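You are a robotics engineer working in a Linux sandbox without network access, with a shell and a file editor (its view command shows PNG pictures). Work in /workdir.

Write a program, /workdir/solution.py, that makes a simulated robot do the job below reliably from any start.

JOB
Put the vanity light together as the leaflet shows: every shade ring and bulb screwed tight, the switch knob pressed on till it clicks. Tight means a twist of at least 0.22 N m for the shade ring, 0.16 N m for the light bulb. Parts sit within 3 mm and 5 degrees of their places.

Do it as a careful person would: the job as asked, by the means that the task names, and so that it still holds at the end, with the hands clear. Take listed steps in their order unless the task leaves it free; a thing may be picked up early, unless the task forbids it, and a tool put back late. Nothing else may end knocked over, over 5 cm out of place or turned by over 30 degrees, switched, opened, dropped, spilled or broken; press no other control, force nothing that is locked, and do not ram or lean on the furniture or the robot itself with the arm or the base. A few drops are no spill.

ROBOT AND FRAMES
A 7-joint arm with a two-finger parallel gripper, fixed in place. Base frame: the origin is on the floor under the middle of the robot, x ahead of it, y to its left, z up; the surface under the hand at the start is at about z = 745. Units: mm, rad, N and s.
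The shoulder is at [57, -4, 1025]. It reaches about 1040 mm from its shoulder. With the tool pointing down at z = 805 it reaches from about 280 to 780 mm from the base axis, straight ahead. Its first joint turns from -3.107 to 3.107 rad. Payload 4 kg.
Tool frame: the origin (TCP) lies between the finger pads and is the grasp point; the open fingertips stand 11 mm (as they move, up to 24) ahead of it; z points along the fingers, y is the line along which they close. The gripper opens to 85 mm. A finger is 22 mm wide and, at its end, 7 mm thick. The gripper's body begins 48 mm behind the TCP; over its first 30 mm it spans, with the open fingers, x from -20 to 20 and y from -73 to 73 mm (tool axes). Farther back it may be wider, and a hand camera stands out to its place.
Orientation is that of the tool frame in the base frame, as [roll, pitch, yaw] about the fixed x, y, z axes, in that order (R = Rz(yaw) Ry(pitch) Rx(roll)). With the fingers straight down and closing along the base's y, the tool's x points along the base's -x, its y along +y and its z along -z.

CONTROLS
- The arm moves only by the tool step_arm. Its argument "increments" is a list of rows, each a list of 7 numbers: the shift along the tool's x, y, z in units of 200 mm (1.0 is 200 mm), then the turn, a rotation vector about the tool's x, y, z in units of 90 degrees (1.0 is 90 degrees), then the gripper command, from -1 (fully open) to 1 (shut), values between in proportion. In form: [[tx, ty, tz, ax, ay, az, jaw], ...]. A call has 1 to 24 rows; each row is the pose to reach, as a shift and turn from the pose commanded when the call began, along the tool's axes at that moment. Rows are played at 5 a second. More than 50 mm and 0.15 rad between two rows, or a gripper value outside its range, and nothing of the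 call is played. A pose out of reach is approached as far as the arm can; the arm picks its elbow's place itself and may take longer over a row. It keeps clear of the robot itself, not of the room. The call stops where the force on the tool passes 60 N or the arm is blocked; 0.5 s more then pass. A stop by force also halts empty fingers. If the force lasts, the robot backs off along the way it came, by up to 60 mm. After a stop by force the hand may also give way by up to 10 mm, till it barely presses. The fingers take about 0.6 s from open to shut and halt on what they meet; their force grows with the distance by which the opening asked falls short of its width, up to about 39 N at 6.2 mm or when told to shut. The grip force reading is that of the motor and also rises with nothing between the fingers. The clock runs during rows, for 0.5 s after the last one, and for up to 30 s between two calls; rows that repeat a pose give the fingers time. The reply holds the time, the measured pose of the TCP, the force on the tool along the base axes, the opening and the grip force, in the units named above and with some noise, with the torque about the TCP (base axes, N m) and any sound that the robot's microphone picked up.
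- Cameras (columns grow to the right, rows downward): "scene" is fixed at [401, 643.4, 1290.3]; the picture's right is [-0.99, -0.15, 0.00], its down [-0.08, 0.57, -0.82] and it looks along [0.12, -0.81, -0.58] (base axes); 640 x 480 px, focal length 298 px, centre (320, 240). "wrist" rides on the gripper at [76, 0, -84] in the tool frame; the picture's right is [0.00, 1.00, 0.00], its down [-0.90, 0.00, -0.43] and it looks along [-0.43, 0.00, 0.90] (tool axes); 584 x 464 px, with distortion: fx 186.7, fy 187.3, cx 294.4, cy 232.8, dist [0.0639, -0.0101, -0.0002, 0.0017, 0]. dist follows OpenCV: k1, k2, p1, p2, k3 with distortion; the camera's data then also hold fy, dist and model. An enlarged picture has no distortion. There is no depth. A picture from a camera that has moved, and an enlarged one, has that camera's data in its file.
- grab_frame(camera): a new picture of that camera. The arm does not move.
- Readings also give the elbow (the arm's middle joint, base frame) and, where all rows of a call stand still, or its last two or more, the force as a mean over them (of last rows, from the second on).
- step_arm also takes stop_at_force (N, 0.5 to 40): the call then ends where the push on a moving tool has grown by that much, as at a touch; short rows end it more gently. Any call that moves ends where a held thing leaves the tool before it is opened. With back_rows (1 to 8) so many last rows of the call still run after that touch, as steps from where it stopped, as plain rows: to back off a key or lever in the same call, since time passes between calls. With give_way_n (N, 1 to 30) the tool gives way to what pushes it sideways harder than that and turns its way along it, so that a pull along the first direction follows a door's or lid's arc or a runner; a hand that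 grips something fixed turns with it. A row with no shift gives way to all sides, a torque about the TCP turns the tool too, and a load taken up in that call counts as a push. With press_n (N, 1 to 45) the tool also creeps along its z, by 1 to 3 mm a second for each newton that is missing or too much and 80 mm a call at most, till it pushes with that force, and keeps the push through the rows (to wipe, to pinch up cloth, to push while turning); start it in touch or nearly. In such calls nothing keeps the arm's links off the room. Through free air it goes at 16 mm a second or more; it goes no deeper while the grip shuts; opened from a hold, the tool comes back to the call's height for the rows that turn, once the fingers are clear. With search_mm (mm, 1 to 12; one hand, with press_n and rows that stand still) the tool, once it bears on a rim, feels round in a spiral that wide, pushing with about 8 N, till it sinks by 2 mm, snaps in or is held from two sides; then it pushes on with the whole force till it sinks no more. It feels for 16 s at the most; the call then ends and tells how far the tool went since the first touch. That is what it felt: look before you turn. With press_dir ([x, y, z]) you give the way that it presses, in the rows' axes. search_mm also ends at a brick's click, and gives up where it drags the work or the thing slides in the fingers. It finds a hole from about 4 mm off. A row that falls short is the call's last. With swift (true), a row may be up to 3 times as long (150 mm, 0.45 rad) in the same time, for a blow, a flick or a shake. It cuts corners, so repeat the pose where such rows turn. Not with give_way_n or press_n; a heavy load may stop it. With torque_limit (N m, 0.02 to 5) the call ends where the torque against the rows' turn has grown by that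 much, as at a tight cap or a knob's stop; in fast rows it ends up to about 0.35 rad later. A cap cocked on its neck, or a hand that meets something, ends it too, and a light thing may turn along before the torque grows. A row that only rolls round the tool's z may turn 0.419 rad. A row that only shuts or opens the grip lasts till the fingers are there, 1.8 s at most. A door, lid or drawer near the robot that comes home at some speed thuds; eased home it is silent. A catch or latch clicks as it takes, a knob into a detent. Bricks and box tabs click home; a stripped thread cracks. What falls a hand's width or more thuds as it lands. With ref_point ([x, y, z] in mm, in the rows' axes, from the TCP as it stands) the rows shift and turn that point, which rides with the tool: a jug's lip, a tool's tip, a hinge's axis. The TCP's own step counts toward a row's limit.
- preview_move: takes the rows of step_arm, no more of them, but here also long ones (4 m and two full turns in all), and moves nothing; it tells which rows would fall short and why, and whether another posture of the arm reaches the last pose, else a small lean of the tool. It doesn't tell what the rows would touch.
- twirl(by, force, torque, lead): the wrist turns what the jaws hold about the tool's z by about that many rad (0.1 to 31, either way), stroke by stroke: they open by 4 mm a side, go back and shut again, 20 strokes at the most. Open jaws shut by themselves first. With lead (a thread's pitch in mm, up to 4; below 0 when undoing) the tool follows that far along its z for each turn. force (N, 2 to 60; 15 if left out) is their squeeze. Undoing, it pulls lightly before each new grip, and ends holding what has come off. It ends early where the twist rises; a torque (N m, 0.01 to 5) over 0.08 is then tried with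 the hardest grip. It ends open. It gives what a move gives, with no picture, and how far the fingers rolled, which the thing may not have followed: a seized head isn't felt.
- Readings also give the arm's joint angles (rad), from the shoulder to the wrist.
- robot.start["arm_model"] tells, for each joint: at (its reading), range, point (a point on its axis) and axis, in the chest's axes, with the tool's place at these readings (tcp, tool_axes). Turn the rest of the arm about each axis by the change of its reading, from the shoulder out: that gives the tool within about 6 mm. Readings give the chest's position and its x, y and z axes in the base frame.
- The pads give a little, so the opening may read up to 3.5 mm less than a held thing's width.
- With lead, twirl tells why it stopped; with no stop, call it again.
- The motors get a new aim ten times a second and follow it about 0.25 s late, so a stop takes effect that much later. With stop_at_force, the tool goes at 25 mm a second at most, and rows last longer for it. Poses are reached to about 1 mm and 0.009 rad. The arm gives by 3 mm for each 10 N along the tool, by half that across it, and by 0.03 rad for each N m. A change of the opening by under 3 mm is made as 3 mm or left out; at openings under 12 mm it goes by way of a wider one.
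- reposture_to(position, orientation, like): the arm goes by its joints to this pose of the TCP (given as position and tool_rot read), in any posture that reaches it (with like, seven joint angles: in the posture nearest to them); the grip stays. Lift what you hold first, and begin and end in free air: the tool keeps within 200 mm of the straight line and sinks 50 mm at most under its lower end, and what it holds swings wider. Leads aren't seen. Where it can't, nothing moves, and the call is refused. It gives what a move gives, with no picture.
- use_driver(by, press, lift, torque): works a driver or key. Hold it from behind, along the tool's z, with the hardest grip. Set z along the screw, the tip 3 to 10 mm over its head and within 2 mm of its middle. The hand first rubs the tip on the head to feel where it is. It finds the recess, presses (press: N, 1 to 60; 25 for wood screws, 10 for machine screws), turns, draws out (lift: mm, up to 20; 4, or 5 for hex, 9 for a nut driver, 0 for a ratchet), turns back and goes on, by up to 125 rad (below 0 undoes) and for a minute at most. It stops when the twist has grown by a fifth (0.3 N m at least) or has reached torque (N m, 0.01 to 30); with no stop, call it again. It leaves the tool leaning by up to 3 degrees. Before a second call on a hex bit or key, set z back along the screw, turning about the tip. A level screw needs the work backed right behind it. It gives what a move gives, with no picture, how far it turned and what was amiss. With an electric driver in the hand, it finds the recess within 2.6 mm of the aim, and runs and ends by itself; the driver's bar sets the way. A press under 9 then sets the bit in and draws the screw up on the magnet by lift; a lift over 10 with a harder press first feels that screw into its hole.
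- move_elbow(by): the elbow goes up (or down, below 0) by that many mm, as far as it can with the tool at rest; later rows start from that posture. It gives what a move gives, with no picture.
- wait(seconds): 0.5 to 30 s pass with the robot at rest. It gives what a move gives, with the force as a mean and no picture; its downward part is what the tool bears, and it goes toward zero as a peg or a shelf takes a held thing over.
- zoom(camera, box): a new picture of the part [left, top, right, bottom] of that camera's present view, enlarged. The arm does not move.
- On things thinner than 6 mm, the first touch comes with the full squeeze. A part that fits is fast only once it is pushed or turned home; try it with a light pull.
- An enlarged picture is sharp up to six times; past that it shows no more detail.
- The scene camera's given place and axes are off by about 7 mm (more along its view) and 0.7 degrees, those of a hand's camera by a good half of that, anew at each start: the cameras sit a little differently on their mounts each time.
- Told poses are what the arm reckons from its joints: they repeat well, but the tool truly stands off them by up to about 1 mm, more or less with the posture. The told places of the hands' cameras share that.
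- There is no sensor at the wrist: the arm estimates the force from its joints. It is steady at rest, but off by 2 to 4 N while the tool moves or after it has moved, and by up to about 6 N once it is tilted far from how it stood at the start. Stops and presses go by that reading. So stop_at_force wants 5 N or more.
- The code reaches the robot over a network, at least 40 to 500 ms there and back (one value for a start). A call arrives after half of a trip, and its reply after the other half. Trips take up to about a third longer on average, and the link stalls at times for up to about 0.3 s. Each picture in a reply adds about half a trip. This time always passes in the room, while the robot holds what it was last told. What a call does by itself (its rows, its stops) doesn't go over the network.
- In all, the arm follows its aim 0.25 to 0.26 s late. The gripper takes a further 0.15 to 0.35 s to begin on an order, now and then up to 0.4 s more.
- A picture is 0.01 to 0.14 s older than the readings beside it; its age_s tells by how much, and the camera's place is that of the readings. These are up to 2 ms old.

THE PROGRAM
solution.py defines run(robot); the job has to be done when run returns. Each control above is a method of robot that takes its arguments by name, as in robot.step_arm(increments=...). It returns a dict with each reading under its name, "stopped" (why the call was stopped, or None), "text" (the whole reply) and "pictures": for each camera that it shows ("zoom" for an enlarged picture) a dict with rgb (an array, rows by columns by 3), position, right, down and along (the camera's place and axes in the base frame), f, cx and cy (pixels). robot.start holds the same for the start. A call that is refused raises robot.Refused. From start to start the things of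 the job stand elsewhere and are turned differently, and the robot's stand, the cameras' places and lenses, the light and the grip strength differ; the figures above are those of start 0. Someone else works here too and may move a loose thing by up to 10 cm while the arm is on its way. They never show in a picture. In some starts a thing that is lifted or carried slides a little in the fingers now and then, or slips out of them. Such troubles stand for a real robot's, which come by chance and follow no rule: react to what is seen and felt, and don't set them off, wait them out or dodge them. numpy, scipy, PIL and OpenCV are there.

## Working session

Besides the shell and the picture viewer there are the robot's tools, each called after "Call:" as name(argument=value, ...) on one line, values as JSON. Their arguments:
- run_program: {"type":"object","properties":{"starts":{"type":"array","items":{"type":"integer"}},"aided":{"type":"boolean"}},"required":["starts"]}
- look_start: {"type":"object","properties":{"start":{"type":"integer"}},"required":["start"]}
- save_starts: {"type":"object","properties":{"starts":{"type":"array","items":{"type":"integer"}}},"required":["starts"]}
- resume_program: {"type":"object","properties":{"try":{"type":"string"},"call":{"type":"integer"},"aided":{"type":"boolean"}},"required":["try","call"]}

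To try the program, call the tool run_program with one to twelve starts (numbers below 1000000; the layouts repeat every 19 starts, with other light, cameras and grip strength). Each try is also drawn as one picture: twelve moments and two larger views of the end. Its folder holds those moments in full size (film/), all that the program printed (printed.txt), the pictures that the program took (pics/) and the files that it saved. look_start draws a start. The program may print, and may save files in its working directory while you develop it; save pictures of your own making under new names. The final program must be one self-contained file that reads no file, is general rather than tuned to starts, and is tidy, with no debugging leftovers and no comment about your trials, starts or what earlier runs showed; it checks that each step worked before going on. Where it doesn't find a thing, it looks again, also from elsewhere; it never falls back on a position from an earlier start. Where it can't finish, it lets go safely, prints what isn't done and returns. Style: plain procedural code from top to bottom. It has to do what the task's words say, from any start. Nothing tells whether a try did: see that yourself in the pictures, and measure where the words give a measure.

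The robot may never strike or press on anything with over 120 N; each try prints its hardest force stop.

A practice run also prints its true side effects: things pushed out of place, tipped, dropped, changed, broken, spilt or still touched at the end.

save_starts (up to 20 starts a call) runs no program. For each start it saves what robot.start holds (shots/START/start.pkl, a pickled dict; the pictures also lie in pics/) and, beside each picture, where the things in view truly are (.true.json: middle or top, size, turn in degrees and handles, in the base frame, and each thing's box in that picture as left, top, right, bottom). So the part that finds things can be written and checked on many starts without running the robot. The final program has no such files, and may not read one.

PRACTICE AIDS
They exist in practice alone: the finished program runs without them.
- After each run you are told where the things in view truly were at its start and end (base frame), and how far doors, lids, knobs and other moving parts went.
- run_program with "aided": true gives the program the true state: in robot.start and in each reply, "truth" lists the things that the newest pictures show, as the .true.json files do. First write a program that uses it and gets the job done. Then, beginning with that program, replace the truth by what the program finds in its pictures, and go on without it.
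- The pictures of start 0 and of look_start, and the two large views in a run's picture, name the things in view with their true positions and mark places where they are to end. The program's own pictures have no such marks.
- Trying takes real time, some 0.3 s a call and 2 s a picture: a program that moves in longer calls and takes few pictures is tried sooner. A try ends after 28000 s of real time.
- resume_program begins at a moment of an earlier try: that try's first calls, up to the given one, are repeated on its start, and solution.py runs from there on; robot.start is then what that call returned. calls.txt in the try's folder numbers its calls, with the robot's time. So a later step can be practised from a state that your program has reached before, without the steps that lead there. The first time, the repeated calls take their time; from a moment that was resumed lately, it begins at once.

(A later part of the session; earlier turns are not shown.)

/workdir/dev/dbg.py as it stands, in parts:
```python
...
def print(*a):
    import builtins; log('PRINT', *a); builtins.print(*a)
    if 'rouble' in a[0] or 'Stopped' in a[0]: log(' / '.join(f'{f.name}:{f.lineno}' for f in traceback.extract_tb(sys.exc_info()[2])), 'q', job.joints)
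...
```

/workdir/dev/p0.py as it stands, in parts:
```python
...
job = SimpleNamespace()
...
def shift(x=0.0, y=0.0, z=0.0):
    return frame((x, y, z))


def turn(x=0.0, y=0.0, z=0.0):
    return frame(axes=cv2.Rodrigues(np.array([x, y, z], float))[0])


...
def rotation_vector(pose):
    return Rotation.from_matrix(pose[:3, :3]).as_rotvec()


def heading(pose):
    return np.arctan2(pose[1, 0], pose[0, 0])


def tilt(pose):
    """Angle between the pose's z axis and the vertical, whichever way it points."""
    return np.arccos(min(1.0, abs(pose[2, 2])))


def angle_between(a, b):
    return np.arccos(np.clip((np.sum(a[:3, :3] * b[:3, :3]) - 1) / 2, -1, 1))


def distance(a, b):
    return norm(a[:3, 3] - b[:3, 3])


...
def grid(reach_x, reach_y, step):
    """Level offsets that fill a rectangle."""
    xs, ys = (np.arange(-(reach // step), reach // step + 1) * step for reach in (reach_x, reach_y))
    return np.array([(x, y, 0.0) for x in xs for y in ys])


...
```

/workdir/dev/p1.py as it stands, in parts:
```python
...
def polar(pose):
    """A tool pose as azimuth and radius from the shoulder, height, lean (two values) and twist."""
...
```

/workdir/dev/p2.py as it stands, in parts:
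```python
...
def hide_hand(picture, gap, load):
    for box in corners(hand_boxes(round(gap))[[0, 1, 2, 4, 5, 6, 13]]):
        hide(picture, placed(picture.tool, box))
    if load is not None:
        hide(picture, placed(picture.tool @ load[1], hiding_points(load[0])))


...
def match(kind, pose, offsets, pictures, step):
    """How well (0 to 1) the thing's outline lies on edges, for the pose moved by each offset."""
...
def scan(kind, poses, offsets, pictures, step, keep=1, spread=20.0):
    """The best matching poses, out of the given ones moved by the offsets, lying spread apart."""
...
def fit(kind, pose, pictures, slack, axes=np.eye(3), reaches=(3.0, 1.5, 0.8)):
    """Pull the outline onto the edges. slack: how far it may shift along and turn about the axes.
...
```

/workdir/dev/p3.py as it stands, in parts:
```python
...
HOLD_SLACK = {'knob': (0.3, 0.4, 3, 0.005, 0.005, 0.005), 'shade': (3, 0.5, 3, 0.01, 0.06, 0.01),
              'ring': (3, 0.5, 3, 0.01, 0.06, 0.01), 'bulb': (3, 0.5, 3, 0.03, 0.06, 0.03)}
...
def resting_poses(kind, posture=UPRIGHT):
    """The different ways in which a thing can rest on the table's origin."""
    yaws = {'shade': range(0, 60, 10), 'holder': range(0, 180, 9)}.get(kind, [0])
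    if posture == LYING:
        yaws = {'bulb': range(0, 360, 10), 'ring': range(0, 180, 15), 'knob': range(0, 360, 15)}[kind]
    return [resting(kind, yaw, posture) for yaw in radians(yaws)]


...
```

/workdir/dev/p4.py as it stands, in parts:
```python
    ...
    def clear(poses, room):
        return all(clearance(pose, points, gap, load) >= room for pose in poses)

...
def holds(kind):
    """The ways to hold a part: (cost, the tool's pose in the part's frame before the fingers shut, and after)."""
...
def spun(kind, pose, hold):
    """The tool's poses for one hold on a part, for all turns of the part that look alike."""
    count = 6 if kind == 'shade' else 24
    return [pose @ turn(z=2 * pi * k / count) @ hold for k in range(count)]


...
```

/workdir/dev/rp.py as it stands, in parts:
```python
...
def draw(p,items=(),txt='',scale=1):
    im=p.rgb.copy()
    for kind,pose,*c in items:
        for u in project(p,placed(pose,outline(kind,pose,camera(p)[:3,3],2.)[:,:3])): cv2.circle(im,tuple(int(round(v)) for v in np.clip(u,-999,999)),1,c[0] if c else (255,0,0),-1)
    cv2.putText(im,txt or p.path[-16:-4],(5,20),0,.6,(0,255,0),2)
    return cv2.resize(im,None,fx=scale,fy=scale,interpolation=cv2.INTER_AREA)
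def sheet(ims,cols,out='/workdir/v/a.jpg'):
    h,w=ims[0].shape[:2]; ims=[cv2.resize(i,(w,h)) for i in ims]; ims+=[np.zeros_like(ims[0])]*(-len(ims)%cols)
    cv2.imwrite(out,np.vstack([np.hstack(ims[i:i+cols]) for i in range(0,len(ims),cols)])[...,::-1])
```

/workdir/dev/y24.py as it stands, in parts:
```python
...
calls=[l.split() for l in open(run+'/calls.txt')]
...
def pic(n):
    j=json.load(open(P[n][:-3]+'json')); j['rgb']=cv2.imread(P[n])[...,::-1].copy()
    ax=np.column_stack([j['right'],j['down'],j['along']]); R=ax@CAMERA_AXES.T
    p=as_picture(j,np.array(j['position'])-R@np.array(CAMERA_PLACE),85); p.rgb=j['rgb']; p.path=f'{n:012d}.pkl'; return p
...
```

```bash
cd /workdir; sed -i '/^bar=shift/,$d' dev/y24.py; cat > dev/y25.py <<'E'
exec(open('/workdir/dev/y24.py').read())
print(open(run+'/calls.txt').read().splitlines()[149:182])
def table_fit(n,near):
    p=pic(n); seeds=scan('shade',resting_poses('shade'),grid(90,90,6)+[*near,0],[p],6.,3,30)
    pose,s=max((fit('shade',q,[p],(5,5,4,.001,.001,.1),reaches=(5,3,1.5,.8)) for q in seeds),key=lambda f:f[1])
    print(n,round(s,2),pose[:3,3],np.degrees(heading(pose))%60,'tool',p.tool[:3,3],polar(p.tool)); return p,pose
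job.shoulder=np.array([60,0,1025.])
p,sh=table_fit(150,(809,507)); p155,sh=table_fit(155,(809,507)); table_fit(184,(809,507)); table_fit(189,(809,507));table_fit(192,(809,507));table_fit(198,(809,507));table_fit(202,(809,507));table_fit(207,(809,507))
pick=p155.tool@shift(z=85)
cands=[(distance(pose,pick)+100*angle_between(pose,pick),c,hold,shut) for c,hold,shut in holds('shade') for pose in spun('shade',sh,hold)]
d,c,hold,shut=min(cands,key=lambda x:x[0]); print(d,c,np.degrees(angle_between(hold,shut)))
ims=[]
for n in (164,171):
    p=pic(n); p.clear[:]=0; p.clear[3:-3,3:-3]=1; hide_hand(p,2.9,None)
    exp=p.tool@inv(shut); axes=p.tool[:3,:3]
    sw=[p.tool@shift(z=10)@turn(y=a)@shift(z=-10)@inv(shut) for a in radians(np.arange(-40,41,4))]
    slides=grid(30,20,2)[:,[0,2,1]]@axes.T
    seeds=scan('shade',sw,slides,[p],2.,5,5)
    pose,s=max((fit('shade',q,[p],HOLD_SLACK['shade'],axes) for q in seeds),key=lambda f:f[1])
    print(n,s,(inv(p.tool)@pose-inv(shut))[:3,3],np.degrees(rotation_vector(inv(p.tool)@pose@shut)),'pose',pose[:3,3],'exp',exp[:3,3],np.degrees(tilt(pose)),np.degrees(tilt(exp)))
    ims.append(draw(p,[('shade',exp,(0,0,255)),('shade',pose)],str(n)))
ims.append(draw(p155,[('shade',sh)],'155'))
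sheet(ims,3)
E
python3 dev/y25.py
```

```text
dict_keys(['position', 'right', 'down', 'along', 'f', 'cx', 'cy', 'age_s'])
['150 265.5 s zoom', '151 267.7 s step_arm', '152 268.0 s preview_move', '153 268.1 s preview_move', '154 273.2 s step_arm', '155 273.4 s zoom', '156 275.1 s step_arm', '157 278.7 s step_arm', '158 282.4 s step_arm', '159 284.4 s step_arm', '160 286.3 s step_arm', '161 286.5 s preview_move', '162 291.6 s step_arm', '163 293.2 s step_arm', '164 293.3 s zoom', '165 293.6 s preview_move', '166 294.9 s step_arm', '167 295.0 s zoom', '168 295.3 s preview_move', '169 296.6 s step_arm', '170 297.6 s step_arm', '171 297.8 s zoom', '172 298.4 s preview_move', '173 303.6 s step_arm', '174 304.6 s step_arm', '175 306.4 s step_arm', '176 308.6 s step_arm', '177 310.5 s step_arm', '178 312.9 s step_arm', '179 314.0 s preview_move', '180 319.1 s step_arm', '181 319.2 s zoom', '182 319.8 s preview_move']
150 0.84 [810.01 505.37 743.37] 57.146262500279 tool [ 556.7   334.47 1014.3 ] [   0.59  598.82 1014.3    -0.     -0.8    -0.  ]
155 0.75 [809.85 505.6  741.2 ] 57.332205980018415 tool [711.23 453.28 867.13] [  0.61 793.45 867.13  -0.08  -0.55   1.44]
184 0.84 [823.79 515.74 742.97] 57.81563912271853 tool [ 552.31  343.6  1013.44] [   0.61  600.36 1013.44   -0.01   -0.75   -0.01]
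189 0.81 [823.27 515.13 742.72] 57.880398423262605 tool [722.03 458.71 867.48] [  0.61 805.42 867.48  -0.06  -0.55  -1.68]
192 0.83 [823.45 515.5  743.05] 57.85626708176165 tool [ 551.    343.19 1014.75] [   0.61  599.05 1014.75   -0.     -0.75   -0.  ]
198 0.58 [823.   516.06 741.95] 58.074118169662555 tool [775.48 423.42 865.46] [  0.53 831.39 865.46  -0.02  -0.62   2.48]
202 0.83 [823.6  515.32 742.92] 57.921662428829265 tool [ 551.92  342.72 1013.64] [   0.61  599.54 1013.64    0.     -0.75    0.  ]
207 0.43 [822.77 513.77 746.42] 52.75200319295426 tool [777.69 427.76 865.23] [  0.54 835.5  865.23  -0.02  -0.62  -0.66]
4.028720060433251 1.4 11.999999999999988
164 0.7380952380952381 [-0.06  0.45 19.93] [ 0.15 -0.36  0.09] pose [692.35  83.98 834.51] exp [685.08  83.34 853.06] 0.2307361780146596 0.18232378867816615
171 0.4900398406374502 [ 4.04  1.21 16.57] [-0.55  3.52 -0.31] pose [681.19  74.57 841.7 ] exp [674.72  69.83 856.79] 3.452126005355939 0.46426413170854525
```

View /workdir/v/a.jpg

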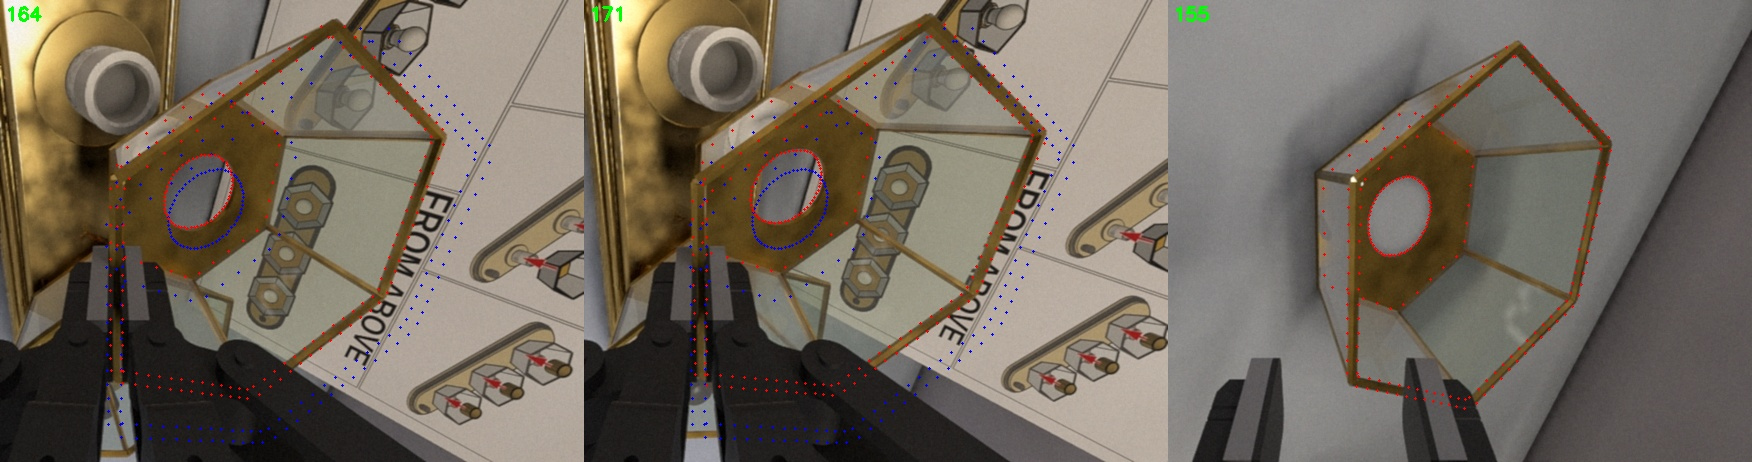

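```bash
cd /workdir; python3 - <<'E'
import glob,re,numpy as np,collections
for kind in ('shade','ring','bulb','knob'):
    v=[]
    for f in sorted(glob.glob('runs/02[3-9]*/log.txt')+glob.glob('runs/03[24]*/log.txt')):
        for l in open(f):
            m=re.match(r'\[\d+ \d+s\] hold '+kind+r' ([\d.]+) \[([^\]]*)\]',l)
            if m: v.append((np.linalg.norm([float(x) for x in m[2].split()]),float(m[1]),f[5:-8],m[2]))
    print(kind,len(v),np.histogram([x[0] for x in v],[0,2,3,5,7,10,14,30])[0],[(round(a,1),b,c,d) for a,b,c,d in sorted(v)[-3:]], 'low scores',sorted(round(x[1],2) for x in v)[:6])
E
grep -h -o "the [a-z]* slipped out" runs/0[23]*/printed.txt | sort | uniq -c; grep -l "shade slipped" runs/0[23]*/printed.txt; grep -l "in the fingers" runs/0[23]*/printed.txt
```

```text
shade 164 [136   9  12   5   1   1   0] [(np.float64(6.7), 0.75, '024_start80', '-0.38 -0.8   6.62'), (np.float64(7.5), 0.71, '023_start65', ' 0.3  -0.9   7.45'), (np.float64(12.1), 0.84, '025_start89', ' 0.06  0.61 12.1 ')] low scores [0.55, 0.58, 0.58, 0.59, 0.6, 0.6]
ring 153 [143   8   2   0   0   0   0] [(np.float64(2.5), 0.89, '024_start76', ' 1.13  0.73 -2.06'), (np.float64(3.3), 0.84, '025_start93', ' 0.46 -0.51  3.2 '), (np.float64(3.9), 0.88, '023_start58', ' 0.54 -0.32  3.89')] low scores [0.8, 0.81, 0.82, 0.82, 0.82, 0.82]
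bulb 139 [135   2   2   0   0   0   0] [(np.float64(2.8), 0.89, '023_start70', ' 0.37 -0.85  2.64'), (np.float64(3.2), 0.81, '026_start96', ' 0.15 -0.17  3.22'), (np.float64(4.7), 0.81, '032_start113', ' 0.4  -0.35  4.63')] low scores [0.18, 0.47, 0.62, 0.62, 0.63, 0.64]
knob 76 [72  3  1  0  0  0  0] [(np.float64(2.4), 0.82, '024_start81', '-0.01 -0.06 -2.4 '), (np.float64(2.7), 0.77, '024_start81', '-0.1  -0.01 -2.65'), (np.float64(3.0), 0.87, '026_start100', '-1.99  0.27  2.25')] low scores [0.49, 0.56, 0.61, 0.63, 0.72, 0.74]
     11 the bulb slipped out
     13 the knob slipped out
     47 the ring slipped out
      4 the shade slipped out
runs/024_start104/printed.txt
runs/024_start77/printed.txt
runs/024_start80/printed.txt
runs/024_start83/printed.txt
runs/023_start70/printed.txt
runs/035_start207/printed.txt
```

```bash
cd /workdir && ls dev | head -100 && wc -l dev/p*.py solution.py && cat dev/p5.py
```

```text
base.py
build.sh
dbg.py
e.npy
e1.py
e_.py
ed.py
final.py
final_v1.py
g1.py
g2.py
g3.py
h.py
hand.py
kin.py
lg.sh
mk_layouts.py
mosaic.py
old1
p0.py
p1.py
p2.py
p3.py
p4.py
p5.py
plan.py
rp.py
s2.py
s3.py
s4.py
s5.py
s6.py
s7.py
scen.py
scen2.py
scen3.py
scen4.py
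sheet.py
show.py
sim.py
sol_026.py
st.py
t1.py
t2.py
t3.py
t4.py
t5.py
t6.py
t7.py
vis0.py
x1.py
x2.py
x3.py
x4.py
y1.py
y10.py
y11.py
y12.py
y13.py
y14.py
y2.py
y20.py
y21.py
y22.py
y23.py
y24.py
y25.py
y3.py
y4.py
y5.py
y6.py
y7.py
y8.py
y9.py
zp.py
   301 dev/p0.py
   131 dev/p1.py
   202 dev/p2.py
   274 dev/p3.py
   234 dev/p4.py
   654 dev/p5.py
    21 dev/plan.py
  1778 solution.py
  3595 total


# ---------------------------------------------------------------- looking round

def loose_parts(kind=None):
    return [part for part in job.parts
            if part.socket is None and not part.lost and part is not job.held and kind in (None, part.kind)]


def survey():
    """Pictures of the whole table from high up; each survey takes them from other places than the last."""
    sideways, height = ((0, 385), (-16, 340), (-8, 400))[job.surveys % 3]
    job.surveys += 1
    azimuths = radians(np.arange(-50, 83, 33) + sideways)
    if abs(polar(job.tool)[0] - azimuths[-1]) < abs(polar(job.tool)[0] - azimuths[0]):
        azimuths = azimuths[::-1]
    stations = [from_polar(azimuth, radius, job.table + height, 0, -lean)
                for azimuth in azimuths for radius, lean in ((380, 0.0), (480, 0.65))]
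    job.opening = OPEN
    reposture(stations[0])
    pictures = []
    for station in stations:
        follow([station])
        pictures.append(take_picture([146, 20, 438, 252]))
    return pictures


def elsewhere(reach):
    """A level offset that changes with each trouble, so that a second look is taken from another place."""
    return reach * min(job.troubles, 1) * np.array([np.cos(2.4 * job.troubles), np.sin(2.4 * job.troubles), 0])


def overlook(place, points):
    """Take the hand high over a place, untwisted and with the elbow up, and picture these points."""
    place = shift(*elsewhere(40)) @ place
    azimuth, radius = polar(frame(place[:3, 3], DOWN[:3, :3]))[:2]
    stand_off = np.clip(radius - 60, 380, 600)
    pose = from_polar(azimuth, stand_off, job.table + 270, 0, -np.clip((radius - stand_off - 30) / 330, 0, 0.8))
    job.opening = OPEN
    way = way_to(pose)
    if way is None:
        go_clear()
        reposture(shift(z=60) @ pose)
    follow(way or [pose])
    if abs(job.joints[2]) > 0.35:
        note(job.robot.move_elbow(by=200))
        follow([pose])
    return picture_of(points, 45)


def look_round(thing):
    """A picture from above of the table round a thing."""
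    return overlook(thing.pose, circle(130, job.table + 20, 50)[:, :3] + thing.pose[:3, 3] * [1, 1, 0])


def sight_socket(index, picture, reach):
    """The socket's mouth in a close picture, or None."""
    seeds = scan('mouth', [socket_pose(index)], grid(reach, reach, 1.5), [picture], 1.5, 3, 2) + [socket_pose(index)]
    pose, score = max((fit('mouth', seed, [picture], LEVEL) for seed in seeds), key=lambda f: f[1])
    return pose if score > 0.5 else None


def sight_stem(picture, expected):
    found = scan('stem', [expected], grid(6, 6, 1), [picture], 1.0, 3, 2)
    return max((fit('stem', pose, [picture], (2, 2, 0.5, 0.001, 0.001, 0.001), reaches=(1.5, 0.8)) for pose in found),
               key=lambda f: f[1], default=(expected, 0.0))


def study_bar(sightings):
    """Look closely at the sockets, to place bar and camera exactly and to tell the end with the stem."""
    nearest = min(range(3), key=lambda index: norm(socket_pose(index)[:2, 3] - job.shoulder[:2]))
    stations = [(index, 0.45, 0.0) for index in (0, 2)] + [(nearest, 0.0, twist) for twist in (-2.1, 0.0, 2.1)]
    stems = {index: job.bar @ shift((index - 1) * STEM_ALONG, 0, STEM_TOP) for index in (0, 2)}
    ends, close = {}, []
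    for index, lean, twist in stations:
        socket = socket_pose(index)
        azimuth, radius, height = polar(socket @ DOWN)[:3]
        travel(within_reach(from_polar(azimuth, radius, height, 0, -lean, twist) @ shift(-20, 0, -110)))
        picture = picture_of(placed(socket, surface('mouth')), 22)
        pose = sight_socket(index, picture, 24)
        if pose is not None:
            close.append(sighting(index, picture, pose))
        if lean:
            ends[index] = picture_of(placed(stems[index], surface('stem')), 20)
    if len(close) < 5:
        raise RuntimeError('the sockets cannot be made out')
    calibrate(sightings + close, 4.0)
    scores = {index: sight_stem(picture, job.bar @ shift((index - 1) * STEM_ALONG, 0, STEM_TOP))[1]
              for index, picture in ends.items()}
    log('stem', scores, job.table, job.mount[:3, 3])
    if max(scores.values()) < 0.35:
        raise RuntimeError('the switch stem cannot be made out')
    if scores[0] > scores[2]:
        job.bar = job.bar @ turn(z=pi)


def take_stock(pictures):
    """Bring the places of the leaflet, the holder and the loose parts up to date."""
    leaflet = find_leaflet(pictures)
    job.leaflet = job.leaflet if leaflet is None else leaflet
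    for thing in [job.holder] + loose_parts():
        thing.lost = thing.lost or not confirm(thing, pictures)
    for kind in ('holder', 'shade', 'ring', 'bulb', 'knob'):
        lost = sorted((thing for thing in job.parts + [job.holder] if thing.lost and thing.kind == kind),
                      key=lambda thing: not thing.fell)
        for thing, pose in zip(lost, search(lost[0], pictures, job.bar, (650, 400), len(lost)) if lost else []):
            thing.pose, thing.lost = pose, False
    points = obstacles()
    feet = points[points[:, 2] < job.table + 25, :2]
    job.table_top = ConvexHull(feet).equations
    job.area = ConvexHull(np.vstack([feet, job.shoulder[:2] + grid(250, 250, 250)[:, :2]])).equations
    log('stock', [(thing.kind, None if thing.lost else thing.pose[:2, 3].round()) for thing in job.parts + [job.holder]])


def get_bearings():
    """Find the bar, learn where the camera sits, and find the other things."""
    pictures = survey()
    job.mount, job.table = frame(CAMERA_PLACE, CAMERA_AXES), TABLE_GUESS
    bar, sightings = find_bar(pictures)
    if bar is None:
        raise RuntimeError('the lamp bar cannot be found')
    job.bar = bar
    calibrate(sightings, 0.3)
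    job.leaflet = find_leaflet(pictures)
    if job.leaflet is None and job.surveys < 3:
        raise RuntimeError('the leaflet cannot be found')
    study_bar(sightings)
    take_stock(pictures)
    job.oriented = True


def look_again():
    """Look over the whole table anew."""
    go_clear()
    pictures = survey()
    if not track_bar(pictures):
        bar = find_bar(pictures)[0]
        if bar is None:
            raise RuntimeError('the lamp bar cannot be found')
        move_bar(bar if angle_between(bar, job.bar) < pi / 2 else bar @ turn(z=pi))
        track_bar(pictures)
    take_stock(pictures)


def check_surroundings(picture):
    """Keep track of the loose things under the camera: someone may have moved one."""
    for thing in [job.holder] * (not job.holder.lost) + loose_parts():
        in_sight = in_view(picture, project(picture, placed(thing.pose, surface(thing.kind)))).mean() > 0.95
        if in_sight and apart(thing.pose, camera(picture)) < 200 and not confirm(thing, [picture]):
            relocate(thing, [picture], 120)


def check_bar():
    """See from above that the bar is where it was."""
    picture = overlook(job.bar, placed(job.bar, rectangle(SOCKET_SPACING + 20, 40, SOCKET_TOP)))
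    if not track_bar([picture]):
        look_again()


def check_part(part, trusted=True):
    """See from above that a loose part is where it was, or where it has got to."""
    picture = look_round(part)
    check_surroundings(picture)
    if not (trusted and confirm(part, [picture])) and not relocate(part, [picture], 130):
        part.lost = True
        raise RuntimeError(f'a {part.kind} is not where it was')


# ---------------------------------------------------------------- handling the parts

def hole_is_up(knob, picture):
    """Tell whether a standing knob shows its dark hole rather than its smooth dome."""
    pose = settle('knob', frame(knob.pose[:3, 3]) @ turn(x=pi), [picture])[0]
    zones = (np.vstack([circle(radius, -11, 1)[:, :3] for radius in radii]) for radii in ((1.5, 2.5, 3.6), (6, 7)))
    middle, face = (tone([picture], placed(pose, zone), np.ones(3), 20)[0] for zone in zones)
    return middle < 0.75 * face


def pick_up(part, goal, rise):
    """Take a part in a way that suits its goal. Gives the tool's pose planned for the goal, or None."""
    about = PARTS[part.kind]
    for _ in range(4):
        set_fingers(about.opening)
        plan = choose_transfer(part, goal, rise)
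        if plan is None:
            return None
        way, hold, shut, planned, place = plan
        log('plan', part.kind, 'pick', polar(planned), 'place', polar(place), 'hold', np.degrees(rotation_vector(hold @ DOWN)).round(), norm(hold[:3, 3]))
        follow(way)
        before = part.pose
        picture = picture_of(placed(part.pose, surface(part.kind)), 22)
        if part.kind == 'knob' and stance(before) == (UPRIGHT if hole_is_up(part, picture) else INVERTED):
            part.pose = before @ turn(x=pi)
            raise RuntimeError('the knob stands the other way up')
        if not confirm(part, [picture]):
            part.tried.append(hold)
            job.doubted.append(before)
            check_part(part, sum(apart(before, other) < 25 for other in job.doubted) < 2)
            continue
        pick = min(spun(part.kind, part.pose, hold), key=lambda pose: angle_between(pose, planned))
        if distance(before, part.pose) < 3 and angle_between(pick, planned) < 0.1:
            break
    else:
        raise RuntimeError(f'the {part.kind} does not stay put')
    part.tried.append(hold)
    follow([pick @ shift(z=-60)], stride=10)
    if feel_way(pick @ shift(z=-30)) > 5 or feel_way(pick) > 2.5:
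        raise RuntimeError(f'the fingers met something on their way to the {part.kind}')
    job.hold, job.taken_at = inv(job.tool) @ pick @ inv(shut), job.tool
    set_fingers(0.0)
    width = np.ptp(surface(part.kind)[:, 2]) if abs(hold[2, 1]) > 0.9 else about.width
    if abs(job.gap - width) > min(2.3, 0.5 * width):
        raise RuntimeError(f'the fingers did not close on the {part.kind} (gap {job.gap})')
    job.held, part.searches = part, 0
    follow([shift(z=25) @ job.tool], stride=8)
    return place


def fit_hold(kind, picture):
    """The held part's pose and how sure that is. It slides downward most readily, and a bulb also swivels."""
    expected, axes = picture.tool @ job.hold, picture.tool[:3, :3]
    slides = grid(12, 14, 2)[:, [0, 2, 1]] @ axes.T

    def best_fit(seeds):
        if kind == 'bulb':
            seeds = [seed @ turn(*swivel) for seed in seeds for swivel in grid(1, 1, 1) * radians(5)]
        return max((fit(kind, pose, [picture], HOLD_SLACK[kind], axes) for pose in seeds), default=(expected, 0.0),
                   key=lambda f: f[1] - 0.04 * apart(f[0], expected) - 0.01 * distance(f[0], expected)
                   - min(angle_between(f[0], expected), 0.25))

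    sunk = [shift(z=-slide) @ expected for slide in (0, 3, 6)]
    near = best_fit(sunk + scan(kind, [expected], slides, [picture], 2.0, 3, 3))
    if kind != 'bulb' or near[1] > 0.55:
        return near
    swung = [frame(expected[:3, 3], axes) @ turn(y=lean) @ DOWN for lean in radians(np.arange(-5, 101, 5))]
    return max(near, best_fit(scan(kind, swung, slides, [picture], 2.0, 3, 3)), key=lambda f: f[1])


def measure_hold():
    """See how the part now lies in the fingers."""
    kind = job.held.kind
    picture = picture_of(placed(job.tool @ job.hold, surface(kind)), 10)
    pose, score = fit_hold(kind, picture)
    log('hold', kind, score, (inv(picture.tool) @ pose - job.hold)[:3, 3], np.degrees(rotation_vector(inv(picture.tool) @ pose @ inv(job.hold))), dbg=(picture, kind, pose))
    if score < 0.4:
        raise RuntimeError(f'the {kind} cannot be made out in the fingers')
    job.hold = inv(picture.tool) @ pose


def measure_place(kind, index):
    """Look at the socket or stem that comes next, and correct the bar's pose by it."""
    expected = stem_pose() if kind == 'knob' else socket_pose(index)
    picture = picture_of(placed(expected, surface('stem' if kind == 'knob' else 'mouth')), 14, load_in_hand())
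    if kind == 'knob':
        pose, score = sight_stem(picture, expected)
        pose = pose if score > 0.3 else None
    else:
        pose = sight_socket(index, picture, 10)
    log('place', dbg=(picture, 'stem' if kind == 'knob' else 'mouth', expected)) if pose is None else None
    if pose is None:
        raise RuntimeError(f'the place for the {kind} cannot be made out')
    eye = camera(picture)[:3, 3]
    ray = pose[:3, 3] - eye
    change = eye + ray * (expected[2, 3] - eye[2]) / ray[2] - expected[:3, 3]
    log('place', kind, change, pose[2, 3] - expected[2, 3], dbg=(picture, 'stem' if kind == 'knob' else 'mouth', pose))
    move_bar(shift(*change) @ job.bar)


def take_aim(index, near):
    """Look at the held part and at its place on the lamp, from elsewhere if need be."""
    kind = job.held.kind
    target, radius = (stem_pose(), 11) if kind == 'knob' else (socket_pose(index), 21)
    for retry in range(3):
        viewpoint(shift(*elsewhere(15 * retry)) @ near, target, radius)
        if attempt(measure_hold) and attempt(measure_place, kind, index):
            return
    raise RuntimeError(f'the {kind} cannot be aimed')


def placing_pose(goal, rise, planned):
    """The tool's pose that puts the held part at the goal, as like the planned one as may be."""
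    poses = spun(job.held.kind, goal, inv(job.hold))
    biases = np.array([3 * angle_between(pose, planned) for pose in poses])
    best = best_poses(poses, rise, obstacles(), PARTS[job.held.kind].opening, 1, biases)
    if not best:
        raise RuntimeError(f'the {job.held.kind} cannot be placed as it is held')
    return best[0][1]


def withdraw():
    follow([job.tool @ shift(z=-30), within_reach(job.tool @ shift(z=-55))], stride=10)


def let_go():
    part, job.held = job.held, None
    part.pose = job.tool @ job.hold
    set_fingers(PARTS[part.kind].opening)
    withdraw()


def put_on(index, place):
    """Set the held part on its socket or stem. Where it catches on the rim, lift it and try beside."""
    part, about = job.held, PARTS[job.held.kind]
    tries = np.vstack([np.zeros(3), circle(1.5, 0, 1)[:, :3], circle(3.0, 0, 1.5)[:, :3]])
    for count in (5, len(tries)):
        take_aim(index, shift(z=about.rise + 12) @ place)
        place = placing_pose(place_pose(part.kind, index, about.set_at), about.rise, place)
        travel(shift(z=about.rise) @ place)
        height = 0.0
        for offset in tries[:count]:
            aim = shift(*offset) @ place
< truncated lines 397-410 >
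...   raise RuntimeError(f'the {part.kind} does not go on')


def lay_down(place):
    """Lower the held part till it rests, with the tool at about this pose, and let go."""
    travel(shift(z=25) @ place)
    feel_way(shift(z=-5) @ place, force=6)
    let_go()


def mounted_shades():
    return [('shade', place_pose('shade', index, PARTS['shade'].home)) for index in range(3)]


def free_places(part, shun):
    """Places on free table for laying a part down, roomy and near ones first, and none close to the shunned parts."""
    spots = placed(job.bar, grid(600, 380, 20))[:, :2]
    inside = -(spots @ job.table_top[:, :2].T + job.table_top[:, 2]).max(axis=1)
    spots, inside = spots[inside > 25], inside[inside > 25]
    points = obstacles([part], mounted_shades())[::3, :2]
    room = np.minimum([norm(points - spot, axis=1).min() for spot in spots], np.minimum(2 * inside, 130))
    merits = (room - 0.12 * np.abs(norm(spots - job.shoulder[:2], axis=1) - 530)
              - 0.1 * norm(spots - part.pose[:2, 3], axis=1))
    for other in shun:
        merits[norm(spots - other.pose[:2, 3], axis=1) < 220] = -np.inf
    places = []
    while len(places) < 10 and np.isfinite(merits).any():
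        places.append(spots[merits.argmax()])
        merits[norm(spots - places[-1], axis=1) < 50] = -np.inf
    return places


def handy_poses(part, place, posture):
    """The poses on a place of the table that leave a part room; a lying one has its top end toward the robot's side."""
    azimuth = np.arctan2(*(place - job.shoulder[:2])[::-1])
    yaws = (pi + 0.7, pi - 0.7, pi + 1.4, pi - 1.4, pi) if posture == LYING else (0,)
    poses = [shift(*place) @ resting(part.kind, azimuth + yaw, posture) for yaw in yaws]
    others = KDTree(obstacles([part])[:, :2])
    return [pose for pose in poses if others.query(placed(pose, surface(part.kind))[:, :2])[0].min() > 10]


def ease(part, pose, goal):
    """The cost of taking a part from a pose to a goal, once the parts before it are on the lamp."""
    shaded = part.kind in ('ring', 'bulb')
    points = obstacles([part] + (loose_parts('shade') + loose_parts('knob')) * shaded, mounted_shades() * shaded)
    there = SimpleNamespace(kind=part.kind, pose=pose, tried=[])
    options = transfers(there, goal, PARTS[part.kind].rise, points, points)
    return options[0][0] if options else np.inf


def move_aside(part, shun=()):
    """Lay a part where it is easy to take, a toppled one a quarter turn nearer to upright. Tells whether it could."""
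    kind, now = part.kind, stance(part.pose)
    postures = [LYING] if kind == 'bulb' else [[UPRIGHT], [UPRIGHT, LYING, INVERTED], [LYING, INVERTED]][now]
    for posture, place in product(postures, free_places(part, shun)):
        toppled = kind != 'bulb' and posture != UPRIGHT
        onward = handy_poses(part, place, posture - 1) if toppled else [place_pose(kind, 1, PARTS[kind].set_at)]
        for goal in handy_poses(part, place, posture):
            if transfers(part, goal, 25) and any(ease(part, goal, further) < HARD + 6 * toppled for further in onward):
                tool = pick_up(part, goal, 25)
                if tool is not None:
                    log('move aside', part.kind, part.pose[:3, 3], goal[:3, 3], now, posture)
                    part.tried = []
                    lay_down(tool)
                    return True
    return False


def make_room(part):
    """Move a loose neighbour that hinders the hand away from a part."""
    def gap_to(other):
        points = placed(other.pose, surface(other.kind))[:, :2]
        return norm(points - part.pose[:2, 3], axis=1).min() - 40 * (other.kind == 'shade')

    for other in sorted((other for other in loose_parts() if other is not part and gap_to(other) < 80), key=gap_to):
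        check_part(other)
        if move_aside(other, [part]):
            return
    raise RuntimeError(f'found no way to take the {part.kind}')


def boxed_in():
    """A ring or bulb that the shades would box in, or None."""
    for part in loose_parts('ring') + loose_parts('bulb'):
        lamp = place_pose(part.kind, 1, PARTS[part.kind].set_at)
        by_bar = off_plate(placed(inv(job.bar), part.pose[:3, 3])) < 110
        if part.moves < 4 and by_bar and ease(part, part.pose, lamp) > HARD:
            return part
    return None


def bring(kind):
    """Take a loose part of this kind and set it on a free place of the lamp, or else somewhere handier."""
    about = PARTS[kind]
    check_bar()
    choices = []
    for part in loose_parts(kind):
        index = min(vacant(kind), key=lambda index: apart(part.pose, socket_pose(index)))
        options = transfers(part, place_pose(kind, index, about.set_at), about.rise)
        choices.append((options[0][0] if options else np.inf, part, index))
    if not choices:
        return
    cost, part, index = min(choices, key=lambda choice: min(choice[0], 2 * HARD) + choice[1].turns_taken)
    log('bring', kind, [(round(c[0], 1), c[1].pose[:2, 3].round(), c[2]) for c in choices])
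    part.turns_taken += 1
    check_part(part)
    toppled = kind != 'bulb' and stance(part.pose) != UPRIGHT
    direct = not toppled and (cost < HARD or kind == 'shade' or part.turns_taken % 2 == 0)
    place = pick_up(part, place_pose(kind, index, about.set_at), about.rise) if direct else None
    if place is not None:
        put_on(index, place)
    elif not move_aside(part):
        make_room(part)


# ---------------------------------------------------------------- finishing each part

def fit_seat(model, home, picture):
    """The pose of a part that sits at its home or somewhat higher, and how sure that is."""
    offsets = np.vstack([grid(4, 4, 2) + [0, 0, z] for z in range(-2, 22, 2)])
    yaws = np.arange(-6, 6) * pi / 36 if model == 'shade' else [0]
    seeds = scan(model, [home @ turn(z=yaw) for yaw in yaws], offsets, [picture], 2.0, 3, 4)
    seeds += [shift(z=height) @ home for height in range(0, 13, 3)]
    fits = [fit(model, pose, [picture], (0.7, 0.7, 4, 0.02, 0.02, 0.1)) for pose in seeds]
    return max(fits, key=lambda f: f[1] - 0.04 * apart(f[0], home))


def inspect(part, index):
    """Look for a part on this place of the lamp. Gives its pose there, in the frame of its home, or None."""
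    home = place_pose(part.kind, index, PARTS[part.kind].home)
    model = {'bulb': 'globe', 'ring': 'mounted ring'}.get(part.kind, part.kind)
    twist = np.clip(polar(job.tool)[5], -1.5, 1.5)
    near = pointing_down(placed(home, [0, 0, surface(part.kind)[:, 2].max() + 45]) + elsewhere(15), twist)
    viewpoint(near, home, 50 if part.kind == 'shade' else 28)
    picture = picture_of(placed(home, surface(model)), 18)
    pose, score = fit_seat(model, home, picture)
    log('inspect', part.kind, round(score, 2), (inv(home) @ pose)[:3, 3], np.degrees(rotation_vector(inv(home) @ pose)), dbg=(picture, model, pose))
    if score < SURE[model] or apart(pose, home) > 4 or not right_colour(model, pose, [picture]):
        return None
    part.pose = pose
    return inv(home) @ pose


def press_home():
    """Press the knob down with the shut fingertips till it clicks."""
    top = placed(place_pose('knob', 0, PARTS['knob'].set_at), [0, 0, 11 + fingertip(0)])
    twist = polar(job.tool)[5]
    travel(pointing_down(top + [0, 0, 25], twist))
    set_fingers(0.0)
    feel_way(pointing_down(top + [0, 0, 1], twist))
    for force in (20, 32, 45):
        if not job.clicked:
            play([job.tool] * 10, press_n=force, press_dir=(-job.tool[2, :3]).tolist())
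            log('press', force, job.tool[:3, 3] - top, job.clicked)
    follow([pointing_down(top + [0, 0, 30], twist)], stride=10)
    set_fingers(OPEN)
    if not job.clicked:
        raise RuntimeError('the knob did not click')


def square_up(part, error):
    """Turn a shade on its socket till its corners lie along the bar."""
    about = PARTS['shade']
    set_fingers(about.opening)
    poses = [pose for cost, hold, _ in holds('shade') if cost < 0.6 for pose in spun('shade', part.pose, hold)]
    for _, pick in best_poses(poses, 0, obstacles(), about.opening, 1):
        travel(backed_off(pick), [pick])
        if feel_way(pick @ shift(z=-30)) < 5 and feel_way(pick) < 2.5:
            set_fingers(0.0)
            follow([part.pose @ turn(z=-error) @ inv(part.pose) @ job.tool], stride=4)
            set_fingers(about.opening)
        withdraw()


def final_twist(opening):
    """Turn the part between the fingers on in small steps, only forward. Gives the twist that it bore."""
    follow([job.tool @ turn(z=min(job.joints[6] + 1.5, 0))])
    set_fingers(0.0)
    twists = []
    while len(twists) < 14 and sum(twist > TIGHT for twist in twists) < 3:
        twists.append(-job.tool[:3, 2] @ play([job.tool @ turn(z=0.06)] * 3)['torque'])
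    set_fingers(opening)
    log('twists', np.array(twists))
    return np.mean(sorted(twists)[-3:])


def screw_tight(part):
    """Run a ring or bulb down its thread, and tighten it. One that binds too soon is undone again."""
    about = PARTS[part.kind]
    grip = part.pose[:3, 3] + [0, 0, about.turn_at]
    set_fingers(about.opening + 6)
    twist = np.clip(polar(job.tool)[5], -1.5, 1.5)
    travel(pointing_down(grip + [0, 0, 50], twist))
    if feel_way(pointing_down(grip + [0, 0, 25], twist)) > 4 or feel_way(pointing_down(grip, twist)) > 2.5:
        raise RuntimeError(f'the fingers met something on their way to the {part.kind}')
    borne = 0.0
    for _ in range(6):
        reply = note(job.robot.twirl(by=14, force=20, torque=TIGHT, lead=about.pitch))
        part.screwed += reply['fingers rolled']
        log('twirl', reply['fingers rolled'], reply['stopped'], job.tool[:3, 3] - grip, job.gap)
        if reply['stopped'] or part.screwed > THREAD_TURNS * 2 * pi:
            borne = final_twist(about.opening + 10)
        if borne > TIGHT_ENOUGH:
            break
    if borne > TIGHT_ENOUGH and part.screwed < (THREAD_TURNS - 1) * 2 * pi:
        note(job.robot.twirl(by=-part.screwed - 2, force=20, lead=-about.pitch))
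        borne, part.screwed = 0.0, 0.0
    set_fingers(about.opening + 10)
    follow([pointing_down(job.tool[:3, 3] + [0, 0, rise], polar(job.tool)[5]) for rise in (25, 50)], stride=10)
    if borne <= TIGHT_ENOUGH:
        raise RuntimeError(f'the {part.kind} does not run down its thread to a tight seat')
    print(f'Tightened a {part.kind} to {borne:.2f} N m.')


def finish(part):
    """Make a part that was set on the lamp fast, and see that it is home."""
    seat = inspect(part, part.socket)
    if seat is None:
        check_bar()
        seat = inspect(part, part.socket)
    if seat is None:
        if not (part.screwed or part.kind == 'knob' and job.clicked):
            part.socket, part.lost, part.fell = None, True, True
        raise RuntimeError(f'the {part.kind} did not stay on the lamp')
    if part.kind == 'knob':
        press_home()
    elif part.kind != 'shade':
        screw_tight(part)
    elif abs(heading(seat)) > radians(2.5):
        square_up(part, heading(seat))
    else:
        part.done = seat[2, 3] < 3
    if not part.done:
        seat = inspect(part, part.socket)
        part.done = (seat is not None and abs(seat[2, 3]) < 4.5
                     and (part.kind != 'shade' or abs(heading(seat)) < radians(3.5)))
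    if not part.done:
        check_bar()
        raise RuntimeError(f'the {part.kind} is not home')


# ---------------------------------------------------------------- the job

def retrieve(part):
    """Find a part that fell or went astray: on a place of the lamp, near where it was, or anywhere."""
    part.searches += 1
    if part.fell and part.searches == 1:
        for index in vacant(part.kind):
            if apart(part.pose, place_pose(part.kind, index, 0)) < 30 and inspect(part, index) is not None:
                part.socket, part.lost = index, False
                return
        if relocate(part, [look_round(part)], 160):
            return
    look_again()


def get_hand_free():
    """After a trouble: put a held part back where it came from, or draw the empty hand out."""
    if job.held is not None:
        lay_down(job.taken_at)
    elif job.tool[2, 3] < job.table + 160:
        set_fingers(min(max(job.opening, job.gap + 10, 20), OPEN))
        withdraw()


def next_step():
    """Take the next step toward the finished lamp, in the leaflet's order."""
    kind = next(part.kind for part in job.parts if not part.done)
    waiting = [part for part in job.parts if part.socket is not None and not part.done]
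    lost = [part for part in job.parts
            if part.lost and (part.searches < 2 or part.kind == kind and not loose_parts(kind))]
    if not job.oriented:
        return get_bearings()
    if waiting:
        return finish(waiting[0])
    if lost:
        return retrieve(lost[0])
    part = boxed_in() if kind == 'shade' else None
    if part is None:
        return bring(kind)
    part.moves += 1
    check_part(part)
    if not move_aside(part):
        make_room(part)


def attempt(action, *arguments):
    """Tell whether an action went through."""
    try:
        action(*arguments)
        return True
    except (RuntimeError, job.robot.Refused) as trouble:
        print(f'Trouble: {trouble}.')
        job.troubles += 1
        return False


def let_go_here():
    """Lower a held part straight down onto whatever is there, and let go."""
    while job.held is not None and job.tool[2, 3] > job.table and feel_way(shift(z=-40) @ job.tool, force=6) < 5:
        pass
    if job.held is not None:
        let_go()


def new_thing(kind):
    return SimpleNamespace(kind=kind, pose=None, lost=True, fell=False, socket=None, done=False,
                           tried=[], turns_taken=0, moves=0, searches=0, screwed=0.0)


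def run(robot):
    start = robot.start
    vars(job).update(robot=robot, held=None, hold=None, opening=OPEN, clicked=False, oriented=False,
                     surveys=0, troubles=0, doubted=[], bar=None, leaflet=None, holder=new_thing('holder'),
                     parts=[new_thing(kind) for kind, about in PARTS.items() for _ in range(about.count)],
                     table=TABLE_GUESS, mount=frame(CAMERA_PLACE, CAMERA_AXES),
                     shoulder=np.add(start['chest position'], [*start['arm_model']['point'][0][:2], 0]))
    note(start)
    idle_steps = 0
    while not all(part.done for part in job.parts) and idle_steps < 20 and max(part.searches for part in job.parts) < 5:
        done = sum(part.done for part in job.parts)
        if not attempt(next_step):
            attempt(get_hand_free) or attempt(get_hand_free) or attempt(let_go_here)
        idle_steps = idle_steps + 1 if done == sum(part.done for part in job.parts) else 0
        if job.held is not None:
            break
    if job.oriented:
        attempt(go_clear)
    undone = [part.kind for part in job.parts if not part.done]
    print('Not done: ' + ', '.join(undone) + '.' if undone else 'The vanity light is assembled.')
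```

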